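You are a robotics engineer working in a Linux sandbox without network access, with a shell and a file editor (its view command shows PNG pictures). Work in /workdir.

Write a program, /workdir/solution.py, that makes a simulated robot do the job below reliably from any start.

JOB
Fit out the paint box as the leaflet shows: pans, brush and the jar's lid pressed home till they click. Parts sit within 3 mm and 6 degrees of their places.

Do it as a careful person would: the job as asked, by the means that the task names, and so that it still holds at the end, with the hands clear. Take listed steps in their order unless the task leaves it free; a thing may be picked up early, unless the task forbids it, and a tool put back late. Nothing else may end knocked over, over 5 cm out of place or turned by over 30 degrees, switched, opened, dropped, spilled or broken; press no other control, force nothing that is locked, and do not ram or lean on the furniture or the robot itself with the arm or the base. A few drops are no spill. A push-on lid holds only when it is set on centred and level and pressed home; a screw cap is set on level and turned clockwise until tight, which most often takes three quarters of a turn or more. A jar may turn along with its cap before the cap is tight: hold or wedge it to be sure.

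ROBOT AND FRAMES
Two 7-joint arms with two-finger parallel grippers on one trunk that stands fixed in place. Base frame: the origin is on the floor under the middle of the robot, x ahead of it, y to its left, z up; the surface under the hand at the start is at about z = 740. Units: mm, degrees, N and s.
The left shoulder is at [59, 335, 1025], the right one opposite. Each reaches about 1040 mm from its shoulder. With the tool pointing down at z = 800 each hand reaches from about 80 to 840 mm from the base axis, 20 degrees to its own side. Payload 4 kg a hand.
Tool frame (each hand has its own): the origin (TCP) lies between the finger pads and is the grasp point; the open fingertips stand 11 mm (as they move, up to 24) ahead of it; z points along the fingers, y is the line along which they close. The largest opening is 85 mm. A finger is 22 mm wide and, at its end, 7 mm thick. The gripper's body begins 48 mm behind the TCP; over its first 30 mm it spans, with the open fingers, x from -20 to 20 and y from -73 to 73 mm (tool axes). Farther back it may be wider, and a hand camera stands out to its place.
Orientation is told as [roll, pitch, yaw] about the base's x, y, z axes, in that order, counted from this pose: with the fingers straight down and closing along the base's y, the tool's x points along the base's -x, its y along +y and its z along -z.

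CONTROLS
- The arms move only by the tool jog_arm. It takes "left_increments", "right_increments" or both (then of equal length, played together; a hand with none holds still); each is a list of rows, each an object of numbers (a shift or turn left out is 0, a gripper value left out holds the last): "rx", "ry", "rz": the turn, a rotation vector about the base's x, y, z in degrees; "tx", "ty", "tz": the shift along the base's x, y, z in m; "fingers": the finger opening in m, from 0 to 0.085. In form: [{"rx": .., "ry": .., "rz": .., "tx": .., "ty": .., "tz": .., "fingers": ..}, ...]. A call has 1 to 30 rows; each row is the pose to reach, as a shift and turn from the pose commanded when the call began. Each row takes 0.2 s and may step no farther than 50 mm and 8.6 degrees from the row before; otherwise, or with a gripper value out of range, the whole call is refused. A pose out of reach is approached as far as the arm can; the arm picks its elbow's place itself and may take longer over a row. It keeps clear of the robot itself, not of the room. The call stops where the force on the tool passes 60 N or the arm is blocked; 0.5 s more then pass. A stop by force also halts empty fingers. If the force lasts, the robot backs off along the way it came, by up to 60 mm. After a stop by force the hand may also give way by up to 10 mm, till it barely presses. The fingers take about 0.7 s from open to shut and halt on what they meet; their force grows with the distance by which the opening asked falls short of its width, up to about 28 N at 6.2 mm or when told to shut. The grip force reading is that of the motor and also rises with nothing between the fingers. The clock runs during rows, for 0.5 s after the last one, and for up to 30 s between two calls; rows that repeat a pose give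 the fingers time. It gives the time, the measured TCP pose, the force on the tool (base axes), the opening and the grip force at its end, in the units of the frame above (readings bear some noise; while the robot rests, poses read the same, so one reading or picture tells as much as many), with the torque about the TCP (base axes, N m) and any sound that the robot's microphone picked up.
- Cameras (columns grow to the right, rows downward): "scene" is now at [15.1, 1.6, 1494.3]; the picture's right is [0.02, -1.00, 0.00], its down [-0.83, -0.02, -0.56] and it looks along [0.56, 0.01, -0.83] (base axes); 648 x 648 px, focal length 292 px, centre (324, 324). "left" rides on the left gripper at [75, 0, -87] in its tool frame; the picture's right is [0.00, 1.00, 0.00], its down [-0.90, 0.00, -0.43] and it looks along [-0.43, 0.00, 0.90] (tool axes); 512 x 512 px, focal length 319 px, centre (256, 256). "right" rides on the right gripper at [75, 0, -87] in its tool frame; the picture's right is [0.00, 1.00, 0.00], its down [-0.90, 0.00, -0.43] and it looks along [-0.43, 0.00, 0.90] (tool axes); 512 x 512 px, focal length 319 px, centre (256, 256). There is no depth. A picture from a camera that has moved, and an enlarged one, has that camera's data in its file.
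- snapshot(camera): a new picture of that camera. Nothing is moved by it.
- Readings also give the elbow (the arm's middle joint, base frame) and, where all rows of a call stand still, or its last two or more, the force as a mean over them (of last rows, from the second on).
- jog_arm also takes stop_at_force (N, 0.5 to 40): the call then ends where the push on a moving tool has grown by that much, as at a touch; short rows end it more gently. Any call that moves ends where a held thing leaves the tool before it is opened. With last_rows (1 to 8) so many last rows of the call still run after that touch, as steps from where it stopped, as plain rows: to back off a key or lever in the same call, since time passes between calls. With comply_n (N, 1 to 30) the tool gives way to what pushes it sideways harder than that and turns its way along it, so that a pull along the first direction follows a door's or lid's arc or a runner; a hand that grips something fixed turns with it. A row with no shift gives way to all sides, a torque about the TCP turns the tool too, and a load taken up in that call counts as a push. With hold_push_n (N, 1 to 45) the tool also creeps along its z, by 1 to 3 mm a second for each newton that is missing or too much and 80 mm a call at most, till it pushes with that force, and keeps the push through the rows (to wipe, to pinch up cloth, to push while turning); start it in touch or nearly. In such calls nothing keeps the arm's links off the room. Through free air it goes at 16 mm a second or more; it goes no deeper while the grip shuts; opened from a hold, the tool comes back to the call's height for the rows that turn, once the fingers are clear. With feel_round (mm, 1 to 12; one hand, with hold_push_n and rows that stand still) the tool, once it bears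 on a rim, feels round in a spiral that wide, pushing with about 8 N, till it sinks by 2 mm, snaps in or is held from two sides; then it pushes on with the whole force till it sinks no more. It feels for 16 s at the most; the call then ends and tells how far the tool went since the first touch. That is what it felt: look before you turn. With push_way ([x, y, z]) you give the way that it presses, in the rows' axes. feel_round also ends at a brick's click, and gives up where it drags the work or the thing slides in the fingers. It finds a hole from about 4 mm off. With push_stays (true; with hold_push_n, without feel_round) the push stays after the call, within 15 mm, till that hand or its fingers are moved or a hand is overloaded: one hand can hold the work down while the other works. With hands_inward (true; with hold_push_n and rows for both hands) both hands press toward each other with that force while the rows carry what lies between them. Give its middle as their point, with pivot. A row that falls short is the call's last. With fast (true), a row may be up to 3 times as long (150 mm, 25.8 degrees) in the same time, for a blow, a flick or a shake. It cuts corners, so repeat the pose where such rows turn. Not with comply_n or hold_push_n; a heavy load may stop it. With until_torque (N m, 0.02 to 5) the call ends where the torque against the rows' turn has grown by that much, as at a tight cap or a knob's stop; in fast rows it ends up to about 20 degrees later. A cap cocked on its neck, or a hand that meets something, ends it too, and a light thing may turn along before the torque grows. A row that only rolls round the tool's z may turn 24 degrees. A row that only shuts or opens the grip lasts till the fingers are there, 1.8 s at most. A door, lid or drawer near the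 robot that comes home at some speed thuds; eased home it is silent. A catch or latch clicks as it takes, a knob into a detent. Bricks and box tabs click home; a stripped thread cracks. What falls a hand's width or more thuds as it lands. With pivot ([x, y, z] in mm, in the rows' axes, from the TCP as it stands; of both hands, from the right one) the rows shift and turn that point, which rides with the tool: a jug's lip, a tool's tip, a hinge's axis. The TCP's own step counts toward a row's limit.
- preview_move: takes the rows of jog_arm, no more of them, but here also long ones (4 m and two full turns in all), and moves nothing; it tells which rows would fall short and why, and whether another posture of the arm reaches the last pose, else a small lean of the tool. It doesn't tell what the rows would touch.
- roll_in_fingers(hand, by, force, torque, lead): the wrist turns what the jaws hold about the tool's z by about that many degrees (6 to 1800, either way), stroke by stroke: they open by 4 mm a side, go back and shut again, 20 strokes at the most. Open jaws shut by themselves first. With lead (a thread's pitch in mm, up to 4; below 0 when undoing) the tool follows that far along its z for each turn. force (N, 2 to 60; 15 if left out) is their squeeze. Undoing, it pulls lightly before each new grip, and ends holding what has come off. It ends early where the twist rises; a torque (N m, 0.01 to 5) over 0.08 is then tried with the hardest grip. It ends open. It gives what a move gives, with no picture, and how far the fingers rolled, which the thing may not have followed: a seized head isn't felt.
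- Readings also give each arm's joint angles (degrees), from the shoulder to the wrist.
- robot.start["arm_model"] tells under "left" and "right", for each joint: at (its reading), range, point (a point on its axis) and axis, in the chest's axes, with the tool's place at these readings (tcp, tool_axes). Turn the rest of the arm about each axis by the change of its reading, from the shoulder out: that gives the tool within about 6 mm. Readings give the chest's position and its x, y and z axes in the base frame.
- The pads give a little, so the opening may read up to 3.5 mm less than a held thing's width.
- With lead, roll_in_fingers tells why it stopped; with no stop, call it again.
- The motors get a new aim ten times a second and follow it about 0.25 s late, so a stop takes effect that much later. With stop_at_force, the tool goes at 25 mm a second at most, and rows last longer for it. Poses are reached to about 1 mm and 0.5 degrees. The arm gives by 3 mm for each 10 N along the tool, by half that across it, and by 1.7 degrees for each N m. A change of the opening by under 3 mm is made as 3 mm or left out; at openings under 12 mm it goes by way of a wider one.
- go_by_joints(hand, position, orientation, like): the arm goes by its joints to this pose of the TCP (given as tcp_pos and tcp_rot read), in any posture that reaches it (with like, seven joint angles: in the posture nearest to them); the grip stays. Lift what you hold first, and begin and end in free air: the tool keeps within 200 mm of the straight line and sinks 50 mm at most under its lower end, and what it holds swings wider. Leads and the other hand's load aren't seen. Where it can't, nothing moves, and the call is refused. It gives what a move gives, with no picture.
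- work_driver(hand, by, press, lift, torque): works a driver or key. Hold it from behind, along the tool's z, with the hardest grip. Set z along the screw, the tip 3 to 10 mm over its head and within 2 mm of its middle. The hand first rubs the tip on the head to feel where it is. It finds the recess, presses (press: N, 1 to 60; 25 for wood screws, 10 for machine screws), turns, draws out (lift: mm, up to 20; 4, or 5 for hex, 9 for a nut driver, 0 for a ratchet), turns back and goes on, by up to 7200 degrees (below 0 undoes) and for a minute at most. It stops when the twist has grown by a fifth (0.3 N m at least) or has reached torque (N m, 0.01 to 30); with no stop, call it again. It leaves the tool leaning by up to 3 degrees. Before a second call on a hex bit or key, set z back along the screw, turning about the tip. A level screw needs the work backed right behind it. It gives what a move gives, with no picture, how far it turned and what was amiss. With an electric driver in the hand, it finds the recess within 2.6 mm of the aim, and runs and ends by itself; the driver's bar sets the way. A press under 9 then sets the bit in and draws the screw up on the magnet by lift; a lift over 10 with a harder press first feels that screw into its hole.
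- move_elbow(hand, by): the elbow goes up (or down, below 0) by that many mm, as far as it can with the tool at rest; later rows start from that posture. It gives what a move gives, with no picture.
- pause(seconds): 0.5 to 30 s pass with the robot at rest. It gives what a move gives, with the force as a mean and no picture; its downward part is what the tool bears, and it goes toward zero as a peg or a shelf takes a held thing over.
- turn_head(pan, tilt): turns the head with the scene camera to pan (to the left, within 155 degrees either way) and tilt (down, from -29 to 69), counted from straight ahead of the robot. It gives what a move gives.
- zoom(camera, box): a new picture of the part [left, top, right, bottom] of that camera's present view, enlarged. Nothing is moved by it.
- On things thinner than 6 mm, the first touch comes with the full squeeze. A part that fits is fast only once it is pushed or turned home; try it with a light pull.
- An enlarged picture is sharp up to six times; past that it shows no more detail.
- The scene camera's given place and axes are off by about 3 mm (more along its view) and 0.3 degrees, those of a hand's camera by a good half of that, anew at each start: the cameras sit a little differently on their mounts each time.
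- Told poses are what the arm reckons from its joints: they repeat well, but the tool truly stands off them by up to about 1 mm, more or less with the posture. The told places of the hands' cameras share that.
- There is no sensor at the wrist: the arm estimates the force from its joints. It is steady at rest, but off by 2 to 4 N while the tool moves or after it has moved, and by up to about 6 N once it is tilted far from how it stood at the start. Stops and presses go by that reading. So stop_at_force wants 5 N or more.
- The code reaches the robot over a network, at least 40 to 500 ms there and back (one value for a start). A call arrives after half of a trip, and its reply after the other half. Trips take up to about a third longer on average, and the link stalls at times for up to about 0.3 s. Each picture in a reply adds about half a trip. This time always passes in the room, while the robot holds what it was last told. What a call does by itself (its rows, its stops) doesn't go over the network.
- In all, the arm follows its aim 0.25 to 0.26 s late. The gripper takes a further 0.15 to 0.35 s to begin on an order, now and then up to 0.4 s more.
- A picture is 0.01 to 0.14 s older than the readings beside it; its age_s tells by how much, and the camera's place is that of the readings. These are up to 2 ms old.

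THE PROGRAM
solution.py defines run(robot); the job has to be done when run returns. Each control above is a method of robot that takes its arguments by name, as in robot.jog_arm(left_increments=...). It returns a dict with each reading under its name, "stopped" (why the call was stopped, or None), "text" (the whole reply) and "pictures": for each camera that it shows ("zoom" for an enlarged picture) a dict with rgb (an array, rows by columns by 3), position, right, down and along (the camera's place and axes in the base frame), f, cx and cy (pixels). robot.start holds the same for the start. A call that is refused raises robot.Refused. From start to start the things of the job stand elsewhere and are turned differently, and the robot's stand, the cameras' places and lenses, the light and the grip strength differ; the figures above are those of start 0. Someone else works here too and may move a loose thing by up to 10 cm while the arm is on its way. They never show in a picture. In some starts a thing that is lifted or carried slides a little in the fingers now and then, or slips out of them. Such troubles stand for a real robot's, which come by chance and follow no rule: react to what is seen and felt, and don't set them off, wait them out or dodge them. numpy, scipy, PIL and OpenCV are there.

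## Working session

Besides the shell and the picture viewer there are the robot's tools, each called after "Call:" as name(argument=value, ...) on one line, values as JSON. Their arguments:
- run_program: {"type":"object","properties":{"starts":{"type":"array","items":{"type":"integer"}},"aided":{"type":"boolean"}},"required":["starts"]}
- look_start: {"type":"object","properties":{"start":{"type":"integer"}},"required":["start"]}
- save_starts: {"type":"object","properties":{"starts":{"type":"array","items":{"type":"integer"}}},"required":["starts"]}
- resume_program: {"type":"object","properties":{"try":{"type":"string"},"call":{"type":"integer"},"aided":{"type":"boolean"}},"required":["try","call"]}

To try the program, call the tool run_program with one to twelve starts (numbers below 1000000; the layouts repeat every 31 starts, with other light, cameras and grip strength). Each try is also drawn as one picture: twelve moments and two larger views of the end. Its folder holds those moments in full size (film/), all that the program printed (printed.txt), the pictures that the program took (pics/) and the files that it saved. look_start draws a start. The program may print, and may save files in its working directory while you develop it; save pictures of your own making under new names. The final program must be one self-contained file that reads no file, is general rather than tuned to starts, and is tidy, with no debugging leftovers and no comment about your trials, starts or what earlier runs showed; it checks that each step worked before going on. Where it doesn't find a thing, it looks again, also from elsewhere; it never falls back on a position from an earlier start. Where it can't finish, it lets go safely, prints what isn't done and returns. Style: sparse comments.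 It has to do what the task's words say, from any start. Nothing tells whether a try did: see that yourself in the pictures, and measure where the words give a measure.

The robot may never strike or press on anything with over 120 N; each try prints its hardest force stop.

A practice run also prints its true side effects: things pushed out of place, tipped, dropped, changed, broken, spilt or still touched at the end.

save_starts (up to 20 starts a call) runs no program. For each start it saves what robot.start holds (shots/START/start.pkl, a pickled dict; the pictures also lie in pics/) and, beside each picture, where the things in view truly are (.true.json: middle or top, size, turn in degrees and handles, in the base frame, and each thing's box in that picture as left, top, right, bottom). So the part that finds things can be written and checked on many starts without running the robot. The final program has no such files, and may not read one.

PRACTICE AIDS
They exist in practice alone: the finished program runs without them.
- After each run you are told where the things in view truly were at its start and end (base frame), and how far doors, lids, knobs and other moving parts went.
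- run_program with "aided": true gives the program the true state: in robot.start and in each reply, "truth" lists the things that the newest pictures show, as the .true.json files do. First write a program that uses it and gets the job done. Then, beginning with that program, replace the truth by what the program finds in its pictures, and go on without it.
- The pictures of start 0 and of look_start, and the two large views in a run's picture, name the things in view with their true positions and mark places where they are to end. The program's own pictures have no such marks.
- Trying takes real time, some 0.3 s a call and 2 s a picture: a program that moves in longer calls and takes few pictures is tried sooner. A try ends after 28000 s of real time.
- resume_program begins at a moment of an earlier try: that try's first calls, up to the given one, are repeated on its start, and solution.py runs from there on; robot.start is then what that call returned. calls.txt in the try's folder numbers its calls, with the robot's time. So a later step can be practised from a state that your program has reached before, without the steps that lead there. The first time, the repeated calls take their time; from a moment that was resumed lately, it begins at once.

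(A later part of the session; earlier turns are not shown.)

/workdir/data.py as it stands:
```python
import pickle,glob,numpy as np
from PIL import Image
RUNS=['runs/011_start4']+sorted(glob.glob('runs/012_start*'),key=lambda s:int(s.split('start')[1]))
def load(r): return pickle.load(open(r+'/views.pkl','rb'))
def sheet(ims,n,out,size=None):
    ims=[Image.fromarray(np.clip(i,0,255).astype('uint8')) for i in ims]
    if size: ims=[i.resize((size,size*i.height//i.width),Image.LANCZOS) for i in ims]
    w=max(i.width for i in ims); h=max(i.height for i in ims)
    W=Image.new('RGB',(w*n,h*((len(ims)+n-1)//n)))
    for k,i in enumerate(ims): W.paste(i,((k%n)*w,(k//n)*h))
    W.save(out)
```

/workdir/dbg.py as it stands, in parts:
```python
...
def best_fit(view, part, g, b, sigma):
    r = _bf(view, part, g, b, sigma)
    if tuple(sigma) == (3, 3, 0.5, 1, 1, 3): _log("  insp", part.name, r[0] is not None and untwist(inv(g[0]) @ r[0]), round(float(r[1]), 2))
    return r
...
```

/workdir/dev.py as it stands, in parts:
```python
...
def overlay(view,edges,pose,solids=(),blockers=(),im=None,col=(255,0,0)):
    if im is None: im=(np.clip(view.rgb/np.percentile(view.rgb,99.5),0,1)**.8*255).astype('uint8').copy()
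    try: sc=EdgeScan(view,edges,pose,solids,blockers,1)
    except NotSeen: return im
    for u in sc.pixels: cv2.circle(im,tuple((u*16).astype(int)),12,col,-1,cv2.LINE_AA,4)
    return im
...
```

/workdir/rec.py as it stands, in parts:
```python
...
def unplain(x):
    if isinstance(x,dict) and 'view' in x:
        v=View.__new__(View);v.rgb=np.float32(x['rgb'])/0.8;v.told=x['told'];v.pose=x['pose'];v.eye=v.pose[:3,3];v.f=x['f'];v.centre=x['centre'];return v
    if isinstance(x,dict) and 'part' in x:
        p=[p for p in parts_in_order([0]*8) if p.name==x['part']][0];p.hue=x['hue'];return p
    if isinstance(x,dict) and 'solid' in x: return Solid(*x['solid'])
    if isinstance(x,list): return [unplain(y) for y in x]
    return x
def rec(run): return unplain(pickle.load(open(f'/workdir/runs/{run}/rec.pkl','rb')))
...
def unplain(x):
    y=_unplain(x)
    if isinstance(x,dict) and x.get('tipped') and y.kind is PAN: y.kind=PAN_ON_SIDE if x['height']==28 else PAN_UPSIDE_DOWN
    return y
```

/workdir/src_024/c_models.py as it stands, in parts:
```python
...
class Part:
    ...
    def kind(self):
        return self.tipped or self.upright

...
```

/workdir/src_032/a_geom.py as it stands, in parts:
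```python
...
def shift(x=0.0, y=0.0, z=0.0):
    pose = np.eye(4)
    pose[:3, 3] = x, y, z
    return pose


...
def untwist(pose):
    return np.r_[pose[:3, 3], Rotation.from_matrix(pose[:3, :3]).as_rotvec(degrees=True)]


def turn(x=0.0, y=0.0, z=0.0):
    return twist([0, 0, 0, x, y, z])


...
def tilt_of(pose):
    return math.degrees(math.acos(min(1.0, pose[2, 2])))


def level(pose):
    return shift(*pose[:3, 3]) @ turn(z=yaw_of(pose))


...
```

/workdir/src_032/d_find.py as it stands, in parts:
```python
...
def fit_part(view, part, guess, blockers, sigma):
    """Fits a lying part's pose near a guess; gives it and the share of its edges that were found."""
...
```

View /workdir/runs/034_start148/film.png

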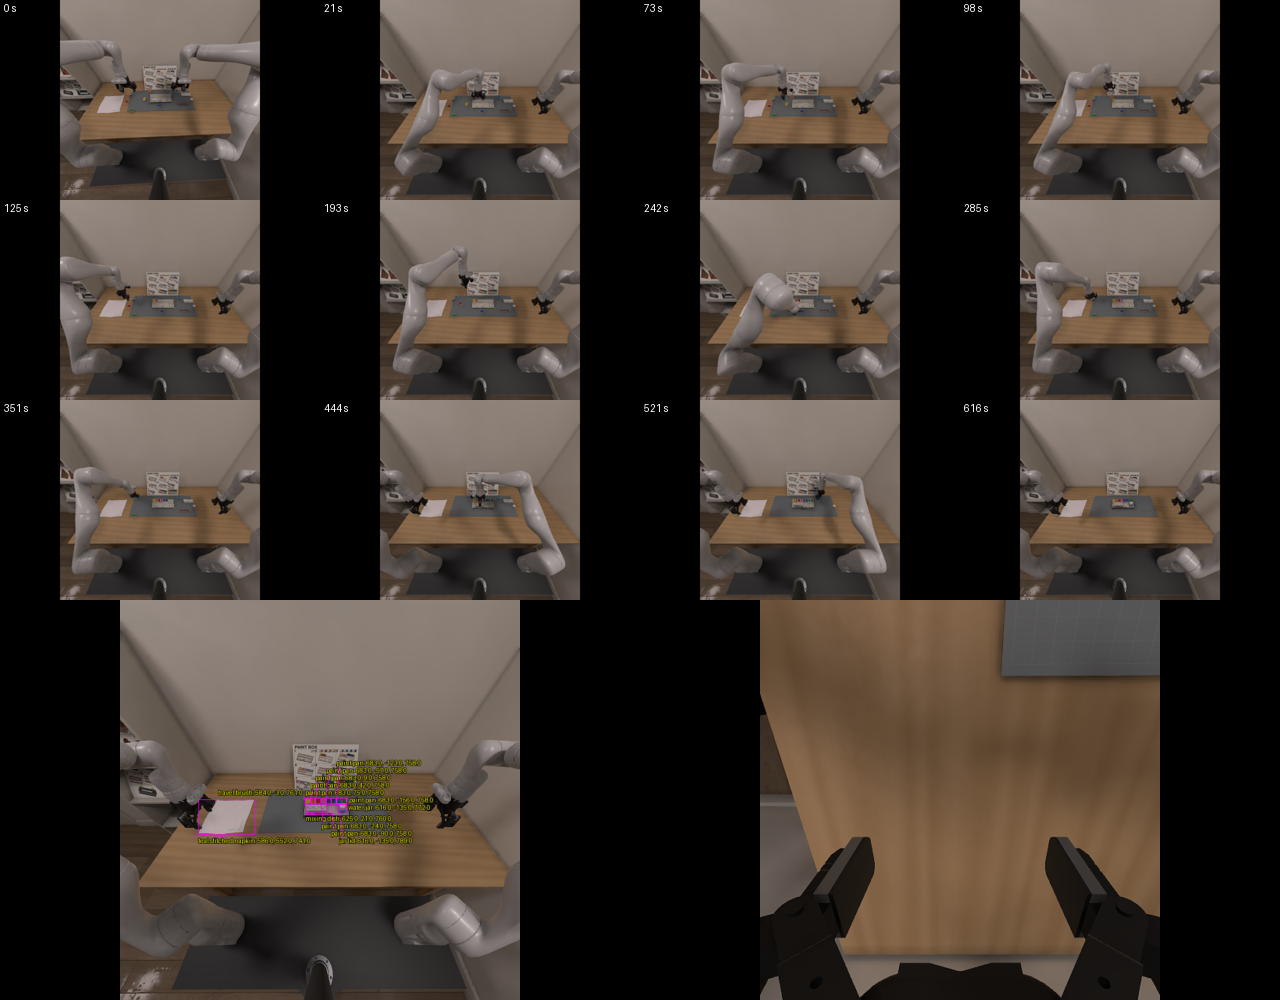

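```bash
cd /workdir; awk '/approach \[.brush/{f=1} /approach \[.mixing/{f=0} f' runs/034_start146/log.txt | grep -vE "snapshot|zoom|find_part" | cut -c1-170 | sed -n 12,110p; echo; grep -h "check brush" runs/0[23]*/log.txt | cut -c1-100 | awk '{print}' | tail -50
```

```text
insert ['right', 'brush']
  #207 t376 r n11  [587.9, -52.2, 802.4] [-0.2, -0.4, -90.1] F [2.2, -0.2, -0.2] op 6.8  
  fit_box (array([643.31, -90.05, 746.13,   0.  ,  -0.02,  -0.23]), 0.6) 0.3s
  fit_held brush slip [-1.64  0.1  -1.6   0.08 -3.12  0.13] q0.81  0.1s
  #210 t378 r n1  [587.8, -53.7, 790.1] [-0.1, 3.0, -90.6] F [1.1, 0.9, -0.6] op 6.8  
  #211 t381 r n13 {'stop_at_force': 7} [587.3, -52.8, 777.7] [-0.1, 3.0, -90.1] F [1.1, 0.8, 2.2] op 6.8 the force on the tool ch 
  #212 t384 r n18 {'stop_at_force': 22} [587.3, -52.6, 775.5] [-0.1, 3.0, -90.1] F [-0.2, -0.4, 2.6] op 6.8 the force on the tool ch ['heard: snap']
  #213 t385 r n1  [587.6, -52.3, 775.3] [0.0, 3.0, -90.1] F [1.4, 0.2, 2.3] op 10.9  
  #214 t386 r n3  [587.2, -55.9, 819.5] [-0.1, 3.0, -90.1] F [1.5, 0.7, 0.6] op 10.9  
  fit_box (array([643.11, -90.02, 746.12,   0.01,  -0.01,  -0.1 ]), 0.6) 0.3s
  fit_closely brush [586.77 -50.43 752.71  -7.97   0.02   0.08] q0.78  3.0s
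  check brush [-0.41  1.49 -5.11 -7.99  0.03  0.18] False 6.6s
approach ['brush']
  #217 t391 r n2  [586.9, -49.5, 883.2] [0.0, 0.3, -90.1] F [-0.4, 1.7, -0.6] op 10.9  
  plan None 6.2s
  #219 t399 r n2  [587.0, -53.9, 830.3] [-0.1, -0.4, -90.0] F [1.5, -0.1, 0.9] op 85.3  
  fit_closely brush [586.8  -51.14 751.68  -7.9    0.01   0.02] q0.81  3.5s
  plan left lean 8.0 tcp [ -0.   -50.89  24.06] w7 op13 yaw 90 spot [515.48   0.21  -0.09] 8.5s
  #221 t410 r n15  [420.2, -499.4, 950.3] [0.4, 0.3, -90.0] F [1.4, 2.1, -0.5] op 85.3  
  #222 t415 l n18  [587.0, -86.1, 825.8] [0.1, 15.7, 90.0] F [0.0, -0.4, 0.5] op 13.3  
  fit_closely brush [586.8  -52.53 752.74  -7.84   0.02   0.27] q0.83  3.3s
  plan left lean 12.0 tcp [ -0.   -48.14  22.95] w7 op13 yaw 90 spot [515.48   0.21  -0.09] 5.1s
take ['brush', '']
  #224 t422 l n1  [586.9, -85.7, 816.5] [-0.1, 19.9, 90.3] F [0.9, -0.8, 2.2] op 13.3  
  #225 t425 l n11 {'stop_at_force': 10} [587.9, -98.1, 776.6] [-0.2, 19.8, 90.4] F [2.6, -0.6, 2.2] op 13.3  
  #226 t426 l n1  [586.3, -96.5, 780.1] [0.3, 19.8, 90.0] F [2.9, -1.1, -0.4] op 13.3  
  #227 t427 l n1  [586.0, -97.7, 781.1] [0.3, 19.8, 90.1] F [0.2, -0.4, 1.5] op 6.8  
set_down ['left', '']
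  #228 t429 l n8  [543.7, -67.7, 807.6] [0.1, 15.4, 90.0] F [0.2, -0.6, -0.4] op 0.0 the held thing left the  
  set_down !! the part slipped out of the fingers
recover []
  #229 t430 l n2  [544.1, -55.4, 851.2] [0.1, 15.4, 90.0] F [1.6, -0.5, -0.4] op 0.0  
approach ['brush']
  #230 t431 l n3  [543.2, -20.8, 913.5] [0.0, 0.3, 90.0] F [1.5, -0.3, 0.6] op 0.0  
  plan None 3.3s
  #232 t437 l n3  [583.7, -50.3, 830.2] [-0.1, -0.4, 90.2] F [0.1, -0.8, -0.7] op 85.3  
  fit_closely brush [582.08 -50.08 760.18   1.43  -0.     0.13] q0.85  2.3s
  plan left lean 0.0 tcp [ 0.   0.  21.2] w7 op13 yaw 90 spot None 0.0s
take ['brush', '']
  #234 t442 l n1  [581.6, -52.2, 815.5] [-0.1, -1.3, 89.7] F [0.5, 1.1, -0.2] op 12.9  
  #235 t444 l n10 {'stop_at_force': 10} [583.0, -50.7, 781.5] [0.1, -1.2, 90.5] F [-1.7, 0.6, 7.6] op 12.9  
  #236 t445 l n1  [583.0, -50.4, 779.9] [0.3, -1.4, 90.4] F [-0.4, -1.5, -1.0] op 12.2  
  #237 t446 l n1  [582.6, -50.7, 782.8] [0.4, -1.3, 90.3] F [-1.9, -0.4, 2.3] op 6.8  
insert ['left', 'brush']
  #238 t448 l n3  [588.3, -51.7, 806.8] [-0.3, 0.1, 89.8] F [0.5, -0.4, 0.3] op 0.0  
  insert !! the part slipped out of the fingers
recover []
  #239 t448 l n2  [588.3, -52.1, 813.3] [-0.3, 0.1, 89.9] F [0.1, 0.7, 0.2] op 0.0 the held thing left the  
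  recover !! the left arm didn't get there (stopped in row 1 (left hand): the held thing left the tool; the commanded pose is now the measured one)
approach ['brush']
  #240 t449 l n3  [588.4, -51.2, 913.1] [-0.3, 0.1, 89.9] F [0.7, -0.2, -0.8] op 0.0  
  plan None 3.8s
  #242 t456 l n3  [584.3, -51.3, 829.4] [0.5, -0.2, 89.9] F [0.4, 0.1, 0.4] op 85.3  
  fit_closely brush [584.55 -50.71 760.06   1.4    0.01   0.38] q0.81  2.4s
  plan left lean 0.0 tcp [ 0.   0.  21.2] w7 op13 yaw 90 spot None 0.0s
take ['brush', '']
  #244 t460 l n1  [584.2, -52.0, 816.0] [-0.3, -1.3, 90.3] F [0.4, -1.0, -0.2] op 13.3  
  #245 t463 l n10 {'stop_at_force': 10} [585.5, -51.2, 779.9] [0.1, -1.2, 90.3] F [-0.8, -0.1, 4.4] op 12.9  
  #246 t464 l n1  [585.5, -51.1, 779.6] [0.3, -1.3, 90.3] F [-1.1, -0.3, -0.9] op 12.9  
  #247 t466 l n1  [585.4, -51.2, 782.9] [-0.2, -1.3, 90.1] F [-1.7, 0.5, 2.5] op 6.8  
insert ['left', 'brush']
  #248 t467 l n3  [587.9, -51.8, 804.5] [0.3, -0.2, 90.3] F [0.9, -0.4, -0.1] op 0.0 the held thing left the  
  insert !! the part slipped out of the fingers
recover []
  #249 t469 l n2  [587.7, -52.1, 847.9] [0.3, -0.2, 90.2] F [0.7, -1.1, -1.3] op 0.0  
approach ['brush']
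  #250 t470 l n2  [588.2, -51.9, 911.0] [-0.1, 0.0, 90.3] F [0.3, -0.6, -1.2] op 0.0  
  plan None 4.1s
  #252 t476 l n3  [584.6, -50.1, 829.7] [-0.1, 0.2, 90.3] F [1.0, 0.6, 0.4] op 83.0  
  fit_closely brush [585.15 -50.74 760.06   1.36   0.01   0.52] q0.82  2.5s
  plan left lean 0.0 tcp [ 0.   0.  21.2] w7 op13 yaw 91 spot None 0.0s
press ['left', 'brush']
  fingertips_on ('left', array([587.17, -51.92, 785.79,   0.  ,   0.  ,  89.9 ])) 0.0s
  #254 t480 l n1  [588.1, -52.2, 804.0] [0.2, 0.0, 89.8] F [0.5, -0.2, 0.7] op 0.0  
  #255 t485 l n28 {'stop_at_force': 32} [588.1, -52.1, 788.1] [0.0, -0.2, 89.9] F [-0.1, 0.9, 4.5] op 0.0 the force on the tool ch 
  #256 t487 l n3  [585.8, -52.0, 821.5] [-0.1, 0.0, 89.9] F [0.4, 0.3, 1.4] op 0.0  
  #257 t488 l n1  [585.8, -51.7, 821.9] [-0.1, 0.0, 89.9] F [0.2, 0.1, 1.7] op 59.8  
  fit_box (array([642.77, -88.88, 746.2 ,   0.01,  -0.01,   0.23]), 0.54) 0.3s
  fit_closely brush [586.05 -50.85 760.27   1.34  -0.01   0.51] q0.78  2.1s
  check brush [-0.56  0.26  2.37  1.33 -0.    0.27] False 5.3s
press ['left', 'brush']
  fingertips_on ('left', array([586.61, -51.11, 785.87,   0.  ,   0.  ,  90.23])) 0.0s
  #260 t492 l n1  [587.3, -50.7, 803.2] [-0.1, 0.0, 90.4] F [0.7, -0.3, 0.5] op 0.0  
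  #261 t497 l n28 {'stop_at_force': 32} [586.8, -51.5, 787.8] [0.0, -0.1, 90.4] F [-0.9, 1.0, 3.9] op 0.0 the force on the tool ch 
  #262 t498 l n3  [585.8, -50.5, 821.4] [0.0, 0.4, 89.9] F [0.8, 0.6, -0.2] op 0.0  
  #263 t500 l n1  [585.8, -50.5, 821.8] [0.0, 0.4, 89.9] F [0.8, 0.4, 0.2] op 60.5  
  fit_box (array([643.1 , -88.94, 746.23,   0.01,  -0.01,   0.23]), 0.54) 0.2s
  fit_closely brush [586.23 -50.05 751.78   7.53   0.     0.26] q0.80  2.1s
  check brush [-0.71  1.13 -6.15  7.52 -0.    0.03] False 5.2s
approach ['brush']
  #266 t507 l n17  [420.3, 499.7, 950.3] [0.1, 0.1, 90.1] F [1.3, -0.9, -0.3] op 85.3  
  #267 t510 r n14  [586.8, -49.4, 881.9] [-0.1, 0.0, -90.1] F [0.8, 0.2, 0.4] op 85.3  
  plan None 3.8s
  #269 t516 r n2  [585.4, -56.4, 829.9] [0.0, 0.1, -90.1] F [1.1, 1.3, 1.3] op 85.3  
  fit_closely brush [586.45 -52.62 760.87  -0.21  -0.     0.19] q0.85  0.1s
  plan right lean 0.0 tcp [ 0.   0.  21.2] w7 op13 yaw -90 spot None 0.0s
take ['brush', '']
  #271 t518 r n1  [587.1, -51.8, 817.5] [0.0, -0.3, -89.6] F [1.2, 0.2, 0.6] op 13.3  
  #272 t521 r n11 {'stop_at_force': 10} [586.2, -53.3, 783.1] [-0.1, -0.3, -89.6] F [0.6, 0.1, 3.5] op 13.6 the force on the tool ch 

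  check brush [-0.16  0.99 -6.64 -7.81  0.01  0.08] False 6.5s
  check brush [-0.08 -0.42 -0.7  -0.13 -0.    0.19] True 4.6s
  check brush [-0.21 -0.81 -0.53  0.06  0.    0.19] True 4.4s
  check brush [-0.09 -0.53 -1.23  0.25  0.   -0.38] True 5.3s
  check brush [-0.14 -0.23 -0.91  0.3  -0.   -0.21] True 4.3s
  check brush [-0.11 -0.19 -0.74 -0.15 -0.   -0.15] True 6.4s
  check brush [-0.46  0.5  -6.78 -7.82  0.01  0.18] False 7.2s
  check brush [-0.38 -0.68 -0.48  0.1   0.    0.08] True 5.4s
  check brush [-0.06 -0.77 -0.99 -0.12  0.   -0.16] True 13.5s
  check brush [-0.28  1.   -5.85 -7.84  0.    0.06] False 12.6s
  check brush [-0.1  -0.71 -0.56 -0.09  0.    0.12] True 12.9s
  check brush [-0.12 -0.69 -0.63  0.09  0.   -0.04] True 4.2s
  check brush [-0.   -0.3  -0.89  0.29 -0.    0.06] True 4.1s
  check brush [-0.21 -0.69 -0.56  0.13  0.   -0.04] True 3.6s
  check brush [-0.16 -0.73 -0.39 -0.19  0.   -0.43] True 3.4s
  check brush [-0.12 -0.57 -0.92  0.29 -0.15  0.13] True 3.5s
  check brush [-0.25 -0.66 -0.26 -0.13  0.    0.23] True 3.9s
  check brush [-0.54  1.47 -5.27 -7.91 -0.   -0.  ] False 5.7s
  check brush [-0.25 -0.65 -0.44 -0.16 -0.   -0.32] True 3.1s
  check brush [-0.13 -0.54 -0.77  0.34 -0.07  0.11] True 8.9s
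  check brush [-0.17 -0.09 -0.56  0.09 -0.    0.06] True 7.7s
  check brush [-0.09 -0.72 -0.56  0.19  0.    0.33] True 3.5s
  check brush [-0.26 -0.61  0.12  0.66 -0.   -0.05] True 5.8s
  check brush [-0.1  -0.62 -0.69 -0.22  0.    0.16] True 4.2s
  check brush [-0.03  1.65 -5.16 -7.94  0.    0.04] False 5.5s
  check brush [-0.34  0.73 -1.26  0.81  0.    0.28] True 5.6s
  check brush [-0.3  -0.78 -0.88  0.02 -0.   -0.33] True 4.0s
  check brush [-0.46  1.65 -4.86 -7.89 -0.   -0.05] False 6.8s
  check brush [-0.12 -0.61 -0.36 -0.01 -0.    0.03] True 4.3s
  check brush [ 0.58 -1.31 -0.15 -0.01  0.24 -0.06] False 3.7s
  check brush [-0.19 -0.63 -0.05 -0.1   0.   -0.02] True 8.8s
  check brush [-0.52 -0.59 -0.37 -0.22 -0.    0.09] True 4.7s
  check brush [-0.21 -0.79 -0.72 -0.02  0.   -0.07] True 3.3s
  check brush [ 0.02 -0.59 -0.46 -0.18  0.   -0.27] True 3.3s
  check brush [-0.22 -0.61 -0.21  0.04 -0.   -0.13] True 3.6s
  check brush [-0.18 -0.58 -0.77 -0.26 -0.28 -0.16] True 3.8s
  check brush [ 0.16  0.36 -0.42  0.38  0.    0.08] True 3.5s
  check brush [-0.21 -0.61 -1.05 -0.21  0.    0.24] True 4.5s
  check brush [-0.6  -0.85 -0.64 -0.06 -0.18 -0.07] True 4.5s
  check brush [-0.2  -0.71 -0.41  0.02  0.    0.17] True 3.5s
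  check brush [-0.41  1.49 -5.11 -7.99  0.03  0.18] False 6.6s
  check brush [-0.56  0.26  2.37  1.33 -0.    0.27] False 5.3s
  check brush [-0.71  1.13 -6.15  7.52 -0.    0.03] False 5.2s
  check brush [-0.81 -0.42  3.02 -0.46  0.    0.  ] False 4.8s
  check brush [-1.19 -1.06  1.44  0.02 -0.    0.32] True 5.1s
  check brush [-0.23 -0.69 -0.62 -0.11  0.    0.5 ] True 3.6s
  check brush [-0.18  0.35 -6.6  -7.64  0.12  0.22] False 6.0s
  check brush [-0.15 -0.62 -0.32  0.05 -0.   -0.1 ] True 3.5s
  check brush [-0.83 -0.72 -0.8  -0.07  0.   -0.39] True 3.2s
  check brush [ 0.06 -0.63 -0.36  0.03  0.    0.12] True 4.6s
```

```bash
cd /workdir; export OMP_NUM_THREADS=1; cat dev.py; cat rec.py; ls runs/*/rec.pkl | wc -l; du -sh runs; df -h . | tail -1
```

```text
import glob
def source(): return ''.join(open(f).read() for f in sorted(glob.glob('/workdir/src/[a-z]_*.py')))
exec(compile(source(),'sol','exec'),globals())
from data import *
np.set_printoptions(precision=2,suppress=True,linewidth=170)
def overlay(view,edges,pose,solids=(),blockers=(),im=None,col=(255,0,0)):
    if im is None: im=(np.clip(view.rgb/np.percentile(view.rgb,99.5),0,1)**.8*255).astype('uint8').copy()
    try: sc=EdgeScan(view,edges,pose,solids,blockers,1)
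    except NotSeen: return im
    for u in sc.pixels: cv2.circle(im,tuple((u*16).astype(int)),12,col,-1,cv2.LINE_AA,4)
    return im
def told(p):
    T=shift(*p['tcp']);T[:3,:3]=Rotation.from_euler('xyz',p['rot'],degrees=True).as_matrix()@np.diag([-1.,1,-1]);return T
def tipz(w): return 11+57.15*(math.sqrt(1-(w/114.3-.0932)**2)-.7598)
def fingers(T,w):
    t=tipz(w);L=[cuboid((-24,24),(-75,75),(-120,-44))]
    for s in(-1,1): L+=[cuboid((-11,11),(s*w/2,s*(w/2+8)),(t-20,t)),cuboid((-14,14),(s*w/2,s*(w/2+16)),(t-40,t-20)),cuboid((-20,20),(s*(w/2-10),s*75),(-50,t-40))]
    return [x.moved(T) for x in L]
FITS=pickle.load(open('/workdir/boxfits.pkl','rb'))
def vw(r,p):
    h=p.get('hand','scene');f=FITS[r]
    if h not in f['white']: return None
    return View(p,f['mount'].get(h,np.eye(4)),f['white'][h])
def hsv(c): return cv2.cvtColor(np.float32(c).reshape(1,1,3),cv2.COLOR_RGB2HSV)[0,0]
from dev import *
def unplain(x):
    if isinstance(x,dict) and 'view' in x:
        v=View.__new__(View);v.rgb=np.float32(x['rgb'])/0.8;v.told=x['told'];v.pose=x['pose'];v.eye=v.pose[:3,3];v.f=x['f'];v.centre=x['centre'];return v
    if isinstance(x,dict) and 'part' in x:
        p=[p for p in parts_in_order([0]*8) if p.name==x['part']][0];p.hue=x['hue'];return p
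    if isinstance(x,dict) and 'solid' in x: return Solid(*x['solid'])
    if isinstance(x,list): return [unplain(y) for y in x]
    return x
def rec(run): return unplain(pickle.load(open(f'/workdir/runs/{run}/rec.pkl','rb')))
def tile(ims,n,name):
    ims=[cv2.resize(i,(512,512)) if i.shape[0]!=512 else i for i in ims]
    while len(ims)%n: ims.append(np.zeros_like(ims[0]))
    cv2.imwrite(name,np.vstack([np.hstack(ims[i:i+n]) for i in range(0,len(ims),n)])[...,::-1])
_unplain=unplain
def unplain(x):
    y=_unplain(x)
    if isinstance(x,dict) and x.get('tipped') and y.kind is PAN: y.kind=PAN_ON_SIDE if x['height']==28 else PAN_UPSIDE_DOWN
    return y
98
11G	runs
/dev/vda        252G   13G   69G  16% /
```

```bash
cd /workdir; export OMP_NUM_THREADS=1; cat > b1.py <<'E'
from rec import *
import os
out=[]
for d in sorted(glob.glob('runs/*/rec.pkl')):
    run=d.split('/')[1]
    R=pickle.load(open(d,'rb'))
    for r in R:
        if r[1]=='fit_closely' and isinstance(r[2][1],dict) and r[2][1]['part']=='brush':
            out.append((run,r))
pickle.dump(out,open('brushrec.pkl','wb')); print(len(out))
for run,r in out:
    T=[t for t in (r[4] or []) if t['name']=='travel brush']
    if r[3] is None or r[3][0] is None: print(run,r[0],None); continue
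    p=np.array(r[3][0]); 
    if tilt_of(p)>2 or (T and T[0]['tilt']>2): print(run,r[0],p[:3,3],round(tilt_of(p),1),round(r[3][1],2),T and (T[0]['centre'],T[0]['tilt']))
E
python3 b1.py
```

```text
215Traceback (most recent call last):
  File "/workdir/b1.py", line 12, in <module>
    T=[t for t in (r[4] or []) if t['name']=='travel brush']
                   ~^^^
IndexError: list index out of range
```

```bash
cd /workdir; export OMP_NUM_THREADS=1; cat > b2.py <<'E'
from rec import *
out=pickle.load(open('brushrec.pkl','rb'))
for run,r in out:
    T=[t for t in ((r[4] if len(r)>4 else None) or []) if t['name']=='travel brush']
    if r[3] is None or r[3][0] is None: print(run,r[0],None); continue
    p=np.array(r[3][0]); 
    if tilt_of(p)>2 or (T and T[0]['tilt']>2): print(run,r[0],p[:3,3],round(tilt_of(p),1),round(r[3][1],2),T and (T[0]['centre'],T[0]['tilt']))
run,r=[(a,b) for a,b in out if a=='034_start148' and b[0]==208][0]
view,part,rough,bl=unplain(r[2])
ims=[]
for g in (rough,np.array(r[3][0])):
    p,s=fit_part(view,part,g,bl,part.kind.sigma); print(untwist(p),s)
    ims.append(overlay(view,part.edges,p,(),bl,col=(0,255,0)))
h=len(ims[0]);print(ims[0].shape)
cv2.imwrite('v/b.png',np.hstack([cv2.resize(i[:,int(h*.38):int(h*.62)],None,fx=2,fy=2) for i in ims])[...,::-1])
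E
python3 b2.py
```

```text
021_start38 200 [ 587.5  -199.87  757.76] 0.4 0.89 ([587.0, -200.0, 758.0], 15)
021_start38 211 [617.52 -11.35 749.23] 0.6 0.78 ([618.0, -13.0, 751.0], 15)
021_start38 220 [608.61 -10.92 741.82] 5.7 0.82 ([609.0, -13.0, 749.0], 165)
021_start38 231 [601.37 -10.87 740.14] 6.9 0.81 ([602.0, -13.0, 749.0], 75)
021_start38 233 [601.83 -12.37 750.07] 0.1 0.85 ([602.0, -13.0, 749.0], 75)
021_start38 236 [602.35 -13.15 749.07] 0.1 0.85 ([602.0, -13.0, 749.0], 75)
021_start38 246 [591.32 -11.41 742.09] 5.8 0.82 ([591.0, -13.0, 749.0], 105)
021_start38 248 [591.1  -12.68 744.42] 5.2 0.84 ([591.0, -13.0, 749.0], 105)
021_start38 261 [564.98   0.89 742.  ] 5.8 0.82 ([565.0, -1.0, 749.0], 105)
021_start38 263 [564.88  -0.51 746.03] 1.6 0.87 ([565.0, -1.0, 749.0], 105)
021_start38 265 [565.37  -0.18 749.76] 0.5 0.9 ([565.0, -1.0, 749.0], 105)
021_start38 278 [636.98  99.21 757.22] 1.4 0.72 ([637.0, 98.0, 758.0], 106)
021_start54 196 [ 537.11 -299.36  758.01] 0.4 0.96 ([537.0, -300.0, 758.0], 15)
021_start54 207 [ 567.28 -126.27  748.38] 0.4 0.86 ([567.0, -128.0, 752.0], 15)
021_start54 216 [ 559.22 -125.66  741.69] 5.6 0.82 ([559.0, -128.0, 749.0], 165)
021_start54 227 [ 549.25 -126.91  748.87] 1.3 0.94 ([549.0, -128.0, 749.0], 15)
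021_start54 240 [586.55  -1.88 756.04] 0.3 0.91 ([587.0, -3.0, 758.0], 17)
021_start55 191 [ 537.28 -299.66  757.44] 0.6 0.89 ([537.0, -300.0, 758.0], 15)
021_start55 202 [578.86 -71.15 751.35] 7.5 0.82 ([579.0, -74.0, 757.0], 53)
021_start55 216 [513.2    0.63 751.3 ] 0.2 0.88 ([513.0, -1.0, 749.0], 15)
021_start55 229 [587.68  -0.8  756.47] 0.3 0.88 ([587.0, -3.0, 758.0], 15)
021_start58 175 [ 537.92 -200.17  757.66] 0.6 0.92 ([537.0, -200.0, 758.0], 15)
021_start58 185 [586.49  88.94 756.58] 0.5 0.82 ([586.0, 89.0, 757.0], 15)
021_start58 188 [584.96  90.7  754.46] 0.5 0.84 ([586.0, 89.0, 757.0], 15)
021_start58 197 [584.15  91.15 745.94] 8.3 0.81 ([585.0, 89.0, 757.0], 45)
021_start58 206 [584.6   90.94 746.27] 8.3 0.78 ([586.0, 89.0, 757.0], 45)
021_start58 215 [584.77  91.13 746.47] 8.3 0.78 ([586.0, 89.0, 757.0], 45)
021_start58 224 [584.6   90.06 755.64] 1.7 0.8 ([585.0, 89.0, 757.0], 75)
021_start58 226 [584.23  89.51 754.85] 2.1 0.89 ([585.0, 89.0, 757.0], 75)
021_start60 210 [ 538.07 -350.3   757.66] 0.4 0.98 ([538.0, -350.0, 758.0], 15)
021_start60 220 [ 544.69 -209.12  749.22] 0.1 0.92 ([544.0, -209.0, 749.0], 165)
021_start60 232 [588.14 -52.35 756.32] 0.4 0.88 ([587.0, -52.0, 758.0], 165)
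021_start75 218 [ 537.32 -399.44  757.69] 0.8 0.96 ([537.0, -400.0, 758.0], 15)
021_start75 228 [ 558.73 -279.16  749.85] 0.8 0.85 ([559.0, -280.0, 749.0], 15)
021_start75 242 [514.53   0.47 749.26] 0.3 0.89 ([515.0, 1.0, 749.0], 15)
021_start75 254 [586.6  -98.75 756.3 ] 8.1 0.81 ([587.0, -101.0, 758.0], 15)
021_start75 260 [586.7  -99.66 751.56] 7.9 0.82 ([587.0, -101.0, 758.0], 15)
021_start75 264 [586.77 -99.56 751.42] 8.6 0.81 ([587.0, -101.0, 758.0], 15)
021_start75 267 [ 586.82 -101.64  752.1 ] 8.5 0.85 ([587.0, -101.0, 758.0], 15)
021_start75 281 [513.75   1.17 751.13] 0.4 0.86 ([514.0, 0.0, 749.0], 15)
021_start75 294 [585.31 -99.65 756.51] 1.2 0.78 ([586.0, -101.0, 758.0], 16)
023_start106 219 [ 587.2  -100.37  751.28] 7.8 0.81 []
023_start106 223 [587.2  -99.83 751.03] 8.6 0.81 []
023_start106 235 [586.51 -99.86 755.17] 2.0 0.87 []
023_start108 189 [586.17  98.05 750.2 ] 7.7 0.83 []
023_start109 181 [587.63  98.2  750.58] 7.7 0.82 []
028_start114 193 [587.29  98.57 751.15] 7.8 0.83 []
028_start114 198 [587.01  97.82 755.72] 2.0 0.84 []
031_start127 177 [587.11  97.25 751.08] 7.8 0.81 []
031_start130 191 [585.67  -1.73 751.96] 7.8 0.82 []
031_start130 195 [585.68  -1.66 755.61] 7.8 0.86 []
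032_start13 23 [ 537.63 -399.79  758.68] 0.2 0.93 ([537.0, -400.0, 758.0], 15)
032_start13 36 [ 586.14 -101.91  757.21] 0.2 0.88 ([586.0, -102.0, 758.0], 16)
032_start26 23 [ 587.04 -249.17  757.83] 0.1 0.96 ([587.0, -250.0, 758.0], 15)
032_start26 37 [636.53  48.91 756.63] 0.3 0.87 ([637.0, 48.0, 758.0], 17)
032_start28 23 [ 537.59 -200.    758.36] 0.1 0.9 ([537.0, -200.0, 758.0], 15)
032_start28 36 [586.56  97.85 757.48] 0.1 0.86 ([586.0, 98.0, 758.0], 16)
032_start3 23 [ 538.3  -200.    758.14] 0.0 0.93 ([537.0, -200.0, 758.0], 15)
032_start3 36 [586.75 100.12 752.47] 7.9 0.83 ([586.0, 98.0, 758.0], 15)
032_start3 42 [586.17 100.38 748.63] 6.5 0.79 ([586.0, 98.0, 758.0], 15)
032_start3 54 [585.96 100.61 746.99] 7.5 0.8 ([586.0, 98.0, 758.0], 15)
032_start3 66 [586.28  99.54 756.44] 1.2 0.8 ([585.0, 98.0, 758.0], 15)
032_start30 23 [ 536.99 -350.5   758.33] 0.0 0.96 ([537.0, -350.0, 758.0], 15)
032_start30 36 [585.74 -52.56 757.2 ] 0.2 0.91 ([586.0, -52.0, 758.0], 13)
032_start5 23 [ 536.52 -299.63  758.58] 0.0 0.95 ([537.0, -300.0, 758.0], 15)
032_start5 37 [585.1   -2.74 756.93] 0.3 0.85 ([586.0, -2.0, 758.0], 15)
033_start135 255 [586.61  -0.79 752.59] 7.9 0.8 []
033_start135 259 [585.86  -1.81 751.57] 7.9 0.82 []
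033_start137 233 [ 585.4  -100.06  752.9 ] 7.9 0.81 []
034_start146 216 [586.77 -50.43 752.71] 8.0 0.78 []
034_start146 220 [586.8  -51.14 751.68] 7.9 0.81 []
034_start146 223 [586.8  -52.53 752.74] 7.8 0.83 []
034_start146 265 [586.23 -50.05 751.78] 7.5 0.8 []
034_start148 208 [586.24  -2.09 751.2 ] 7.6 0.81 []
034_start148 212 [586.41  -1.9  751.23] 7.8 0.83 []
034_start148 215 [586.98  -3.45 752.56] 7.7 0.83 []
[586.38  -3.16 757.17  -0.13   0.1    0.31] 0.7930105294295691
[586.23  -2.11 751.24  -7.58   0.1    0.24] 0.8123017853357658
(512, 512, 3)
```

View /workdir/v/b.png

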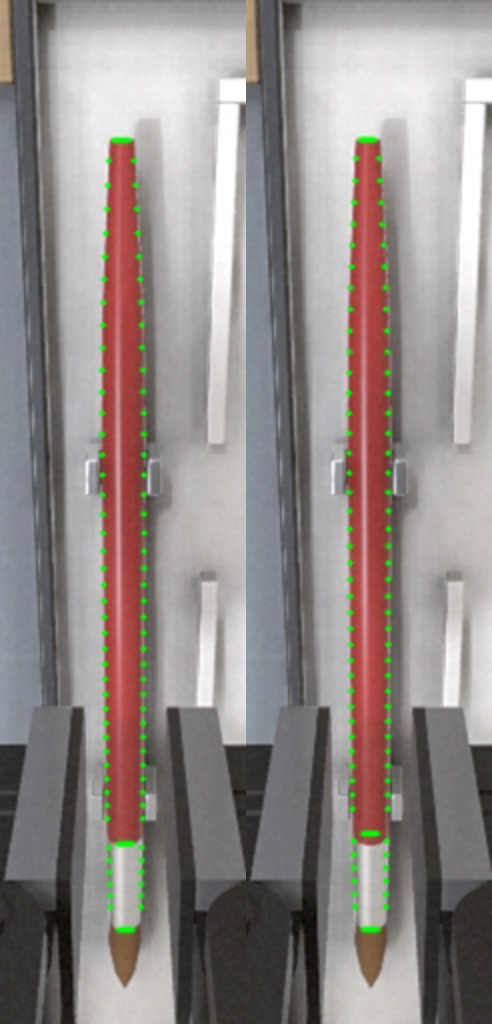

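```bash
cd /workdir; export OMP_NUM_THREADS=1; cat > b3.py <<'E'
from rec import *
out=pickle.load(open('brushrec.pkl','rb'))
for run,r in out:
    if r[3] is None or r[3][0] is None or r[3][1]>0.86: continue
    T=[t for t in ((r[4] if len(r)>4 else None) or []) if t['name']=='travel brush']
    view,part,rough,bl=unplain(r[2]); rough=level(np.array(rough))
    ray = view.eye - rough[:3, 3]; res=[]
    for flip in (turn(), shift(y=40) @ turn(z=180)):
        g=[shift(*(rise * ray / ray[2])) @ rough @ flip for rise in (0, 12, 24, 36)]
        p,s=best_fit(view,part,g,bl,part.kind.sigma); res.append((p,s))
    (p,s),(q,t)=sorted(res,key=lambda x:-x[1])
    o=np.array(r[3][0])
    if tilt_of(o)>1.9 or abs(p[2,3]-o[2,3])>2 or s<0.72: print(run,r[0],'was',o[:3,3],round(tilt_of(o),1),round(r[3][1],2),'level',p[:3,3],round(tilt_of(p),1),round(s,2),'flip',round(t,2),T and T[0]['centre'])
E
time python3 b3.py
```

```text
021_start38 220 was [608.61 -10.92 741.82] 5.7 0.82 level [608.72 -11.91 748.94] 1.0 0.82 flip 0.56 [609.0, -13.0, 749.0]
021_start38 231 was [601.37 -10.87 740.14] 6.9 0.81 level [601.65 -12.17 749.41] 0.7 0.78 flip 0.58 [602.0, -13.0, 749.0]
021_start38 246 was [591.32 -11.41 742.09] 5.8 0.82 level [591.44 -12.07 749.18] 0.8 0.83 flip 0.55 [591.0, -13.0, 749.0]
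021_start38 248 was [591.1  -12.68 744.42] 5.2 0.84 level [591.14 -12.28 749.14] 1.0 0.9 flip 0.54 [591.0, -13.0, 749.0]
021_start38 261 was [564.98   0.89 742.  ] 5.8 0.82 level [565.09   0.12 749.08] 0.9 0.86 flip 0.58 [565.0, -1.0, 749.0]
021_start54 216 was [ 559.22 -125.66  741.69] 5.6 0.82 level [ 559.39 -126.91  748.86] 1.0 0.87 flip 0.61 [559.0, -128.0, 749.0]
021_start55 202 was [578.86 -71.15 751.35] 7.5 0.82 level [579.   -72.73 760.56] 1.3 0.74 flip 0.61 [579.0, -74.0, 757.0]
021_start58 197 was [584.15  91.15 745.94] 8.3 0.81 level [584.39  89.9  756.15] 1.2 0.74 flip 0.54 [585.0, 89.0, 757.0]
021_start58 206 was [584.6   90.94 746.27] 8.3 0.78 level [584.8   89.77 756.27] 1.3 0.75 flip 0.55 [586.0, 89.0, 757.0]
021_start58 215 was [584.77  91.13 746.47] 8.3 0.78 level [584.95  90.08 756.5 ] 1.2 0.75 flip 0.54 [586.0, 89.0, 757.0]
021_start75 254 was [586.6  -98.75 756.3 ] 8.1 0.81 level [ 586.6  -100.85  757.11] 0.5 0.78 flip 0.52 [587.0, -101.0, 758.0]
021_start75 260 was [586.7  -99.66 751.56] 7.9 0.82 level [ 586.71 -101.04  756.93] 0.4 0.79 flip 0.52 [587.0, -101.0, 758.0]
021_start75 264 was [586.77 -99.56 751.42] 8.6 0.81 level [ 586.74 -101.23  756.88] 0.4 0.79 flip 0.53 [587.0, -101.0, 758.0]
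021_start75 267 was [ 586.82 -101.64  752.1 ] 8.5 0.85 level [586.84 -99.72 753.11] 0.2 0.85 flip 0.7 [587.0, -101.0, 758.0]
023_start106 219 was [ 587.2  -100.37  751.28] 7.8 0.81 level [ 587.38 -101.45  757.05] 0.3 0.78 flip 0.51 []
023_start106 223 was [587.2  -99.83 751.03] 8.6 0.81 level [ 587.33 -101.33  756.87] 0.3 0.78 flip 0.54 []
023_start108 189 was [586.17  98.05 750.2 ] 7.7 0.83 level [586.24  97.16 756.22] 0.2 0.82 flip 0.55 []
023_start108 194 was [587.58  97.59 756.56] 1.5 0.7 level [587.58  97.48 757.02] 1.2 0.7 flip 0.57 []
023_start109 181 was [587.63  98.2  750.58] 7.7 0.82 level [587.65  97.17 756.48] 0.2 0.8 flip 0.5 []
023_start109 186 was [587.22  98.65 756.19] 2.0 0.75 level [587.23  98.49 756.88] 1.5 0.74 flip 0.54 []
028_start114 193 was [587.29  98.57 751.15] 7.8 0.83 level [587.39  97.14 756.7 ] 0.2 0.81 flip 0.52 []
028_start114 198 was [587.01  97.82 755.72] 2.0 0.84 level [587.02  97.66 756.47] 1.5 0.82 flip 0.54 []
031_start127 177 was [587.11  97.25 751.08] 7.8 0.81 level [587.22  96.01 756.6 ] 0.3 0.81 flip 0.54 []
031_start130 191 was [585.67  -1.73 751.96] 7.8 0.82 level [585.75  -3.34 757.11] 0.3 0.82 flip 0.51 []
031_start130 195 was [585.68  -1.66 755.61] 7.8 0.86 level [585.74  -3.16 757.27] 0.1 0.85 flip 0.54 []
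032_start3 36 was [586.75 100.12 752.47] 7.9 0.83 level [586.88  98.04 757.23] 0.1 0.83 flip 0.55 [586.0, 98.0, 758.0]
032_start3 42 was [586.17 100.38 748.63] 6.5 0.79 level [586.28  99.31 756.39] 1.2 0.78 flip 0.57 [586.0, 98.0, 758.0]
032_start3 54 was [585.96 100.61 746.99] 7.5 0.8 level [586.23  99.37 756.23] 1.2 0.76 flip 0.56 [586.0, 98.0, 758.0]
033_start135 255 was [586.61  -0.79 752.59] 7.9 0.8 level [586.59  -2.89 757.2 ] 0.2 0.79 flip 0.53 []
033_start135 259 was [585.86  -1.81 751.57] 7.9 0.82 level [585.92  -3.19 757.09] 0.2 0.8 flip 0.54 []
033_start137 233 was [ 585.4  -100.06  752.9 ] 7.9 0.81 level [ 585.48 -102.3   757.4 ] 0.1 0.81 flip 0.53 []
034_start146 216 was [586.77 -50.43 752.71] 8.0 0.78 level [586.88 -52.62 757.23] 0.3 0.75 flip 0.53 []
034_start146 220 was [586.8  -51.14 751.68] 7.9 0.81 level [586.91 -52.63 757.02] 0.3 0.79 flip 0.52 []
034_start146 223 was [586.8  -52.53 752.74] 7.8 0.83 level [586.79 -50.69 753.59] 0.2 0.82 flip 0.67 []
034_start146 265 was [586.23 -50.05 751.78] 7.5 0.8 level [586.33 -50.88 760.34] 1.4 0.79 flip 0.59 []
034_start148 208 was [586.24  -2.09 751.2 ] 7.6 0.81 level [586.38  -3.15 757.06] 0.3 0.79 flip 0.52 []
034_start148 212 was [586.41  -1.9  751.23] 7.8 0.83 level [586.45  -3.14 757.06] 0.1 0.83 flip 0.53 []
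034_start148 215 was [586.98  -3.45 752.56] 7.7 0.83 level [586.95  -1.4  752.62] 0.2 0.83 flip 0.66 []
real	1m6.215s
user	1m5.478s
sys	0m0.676s
```

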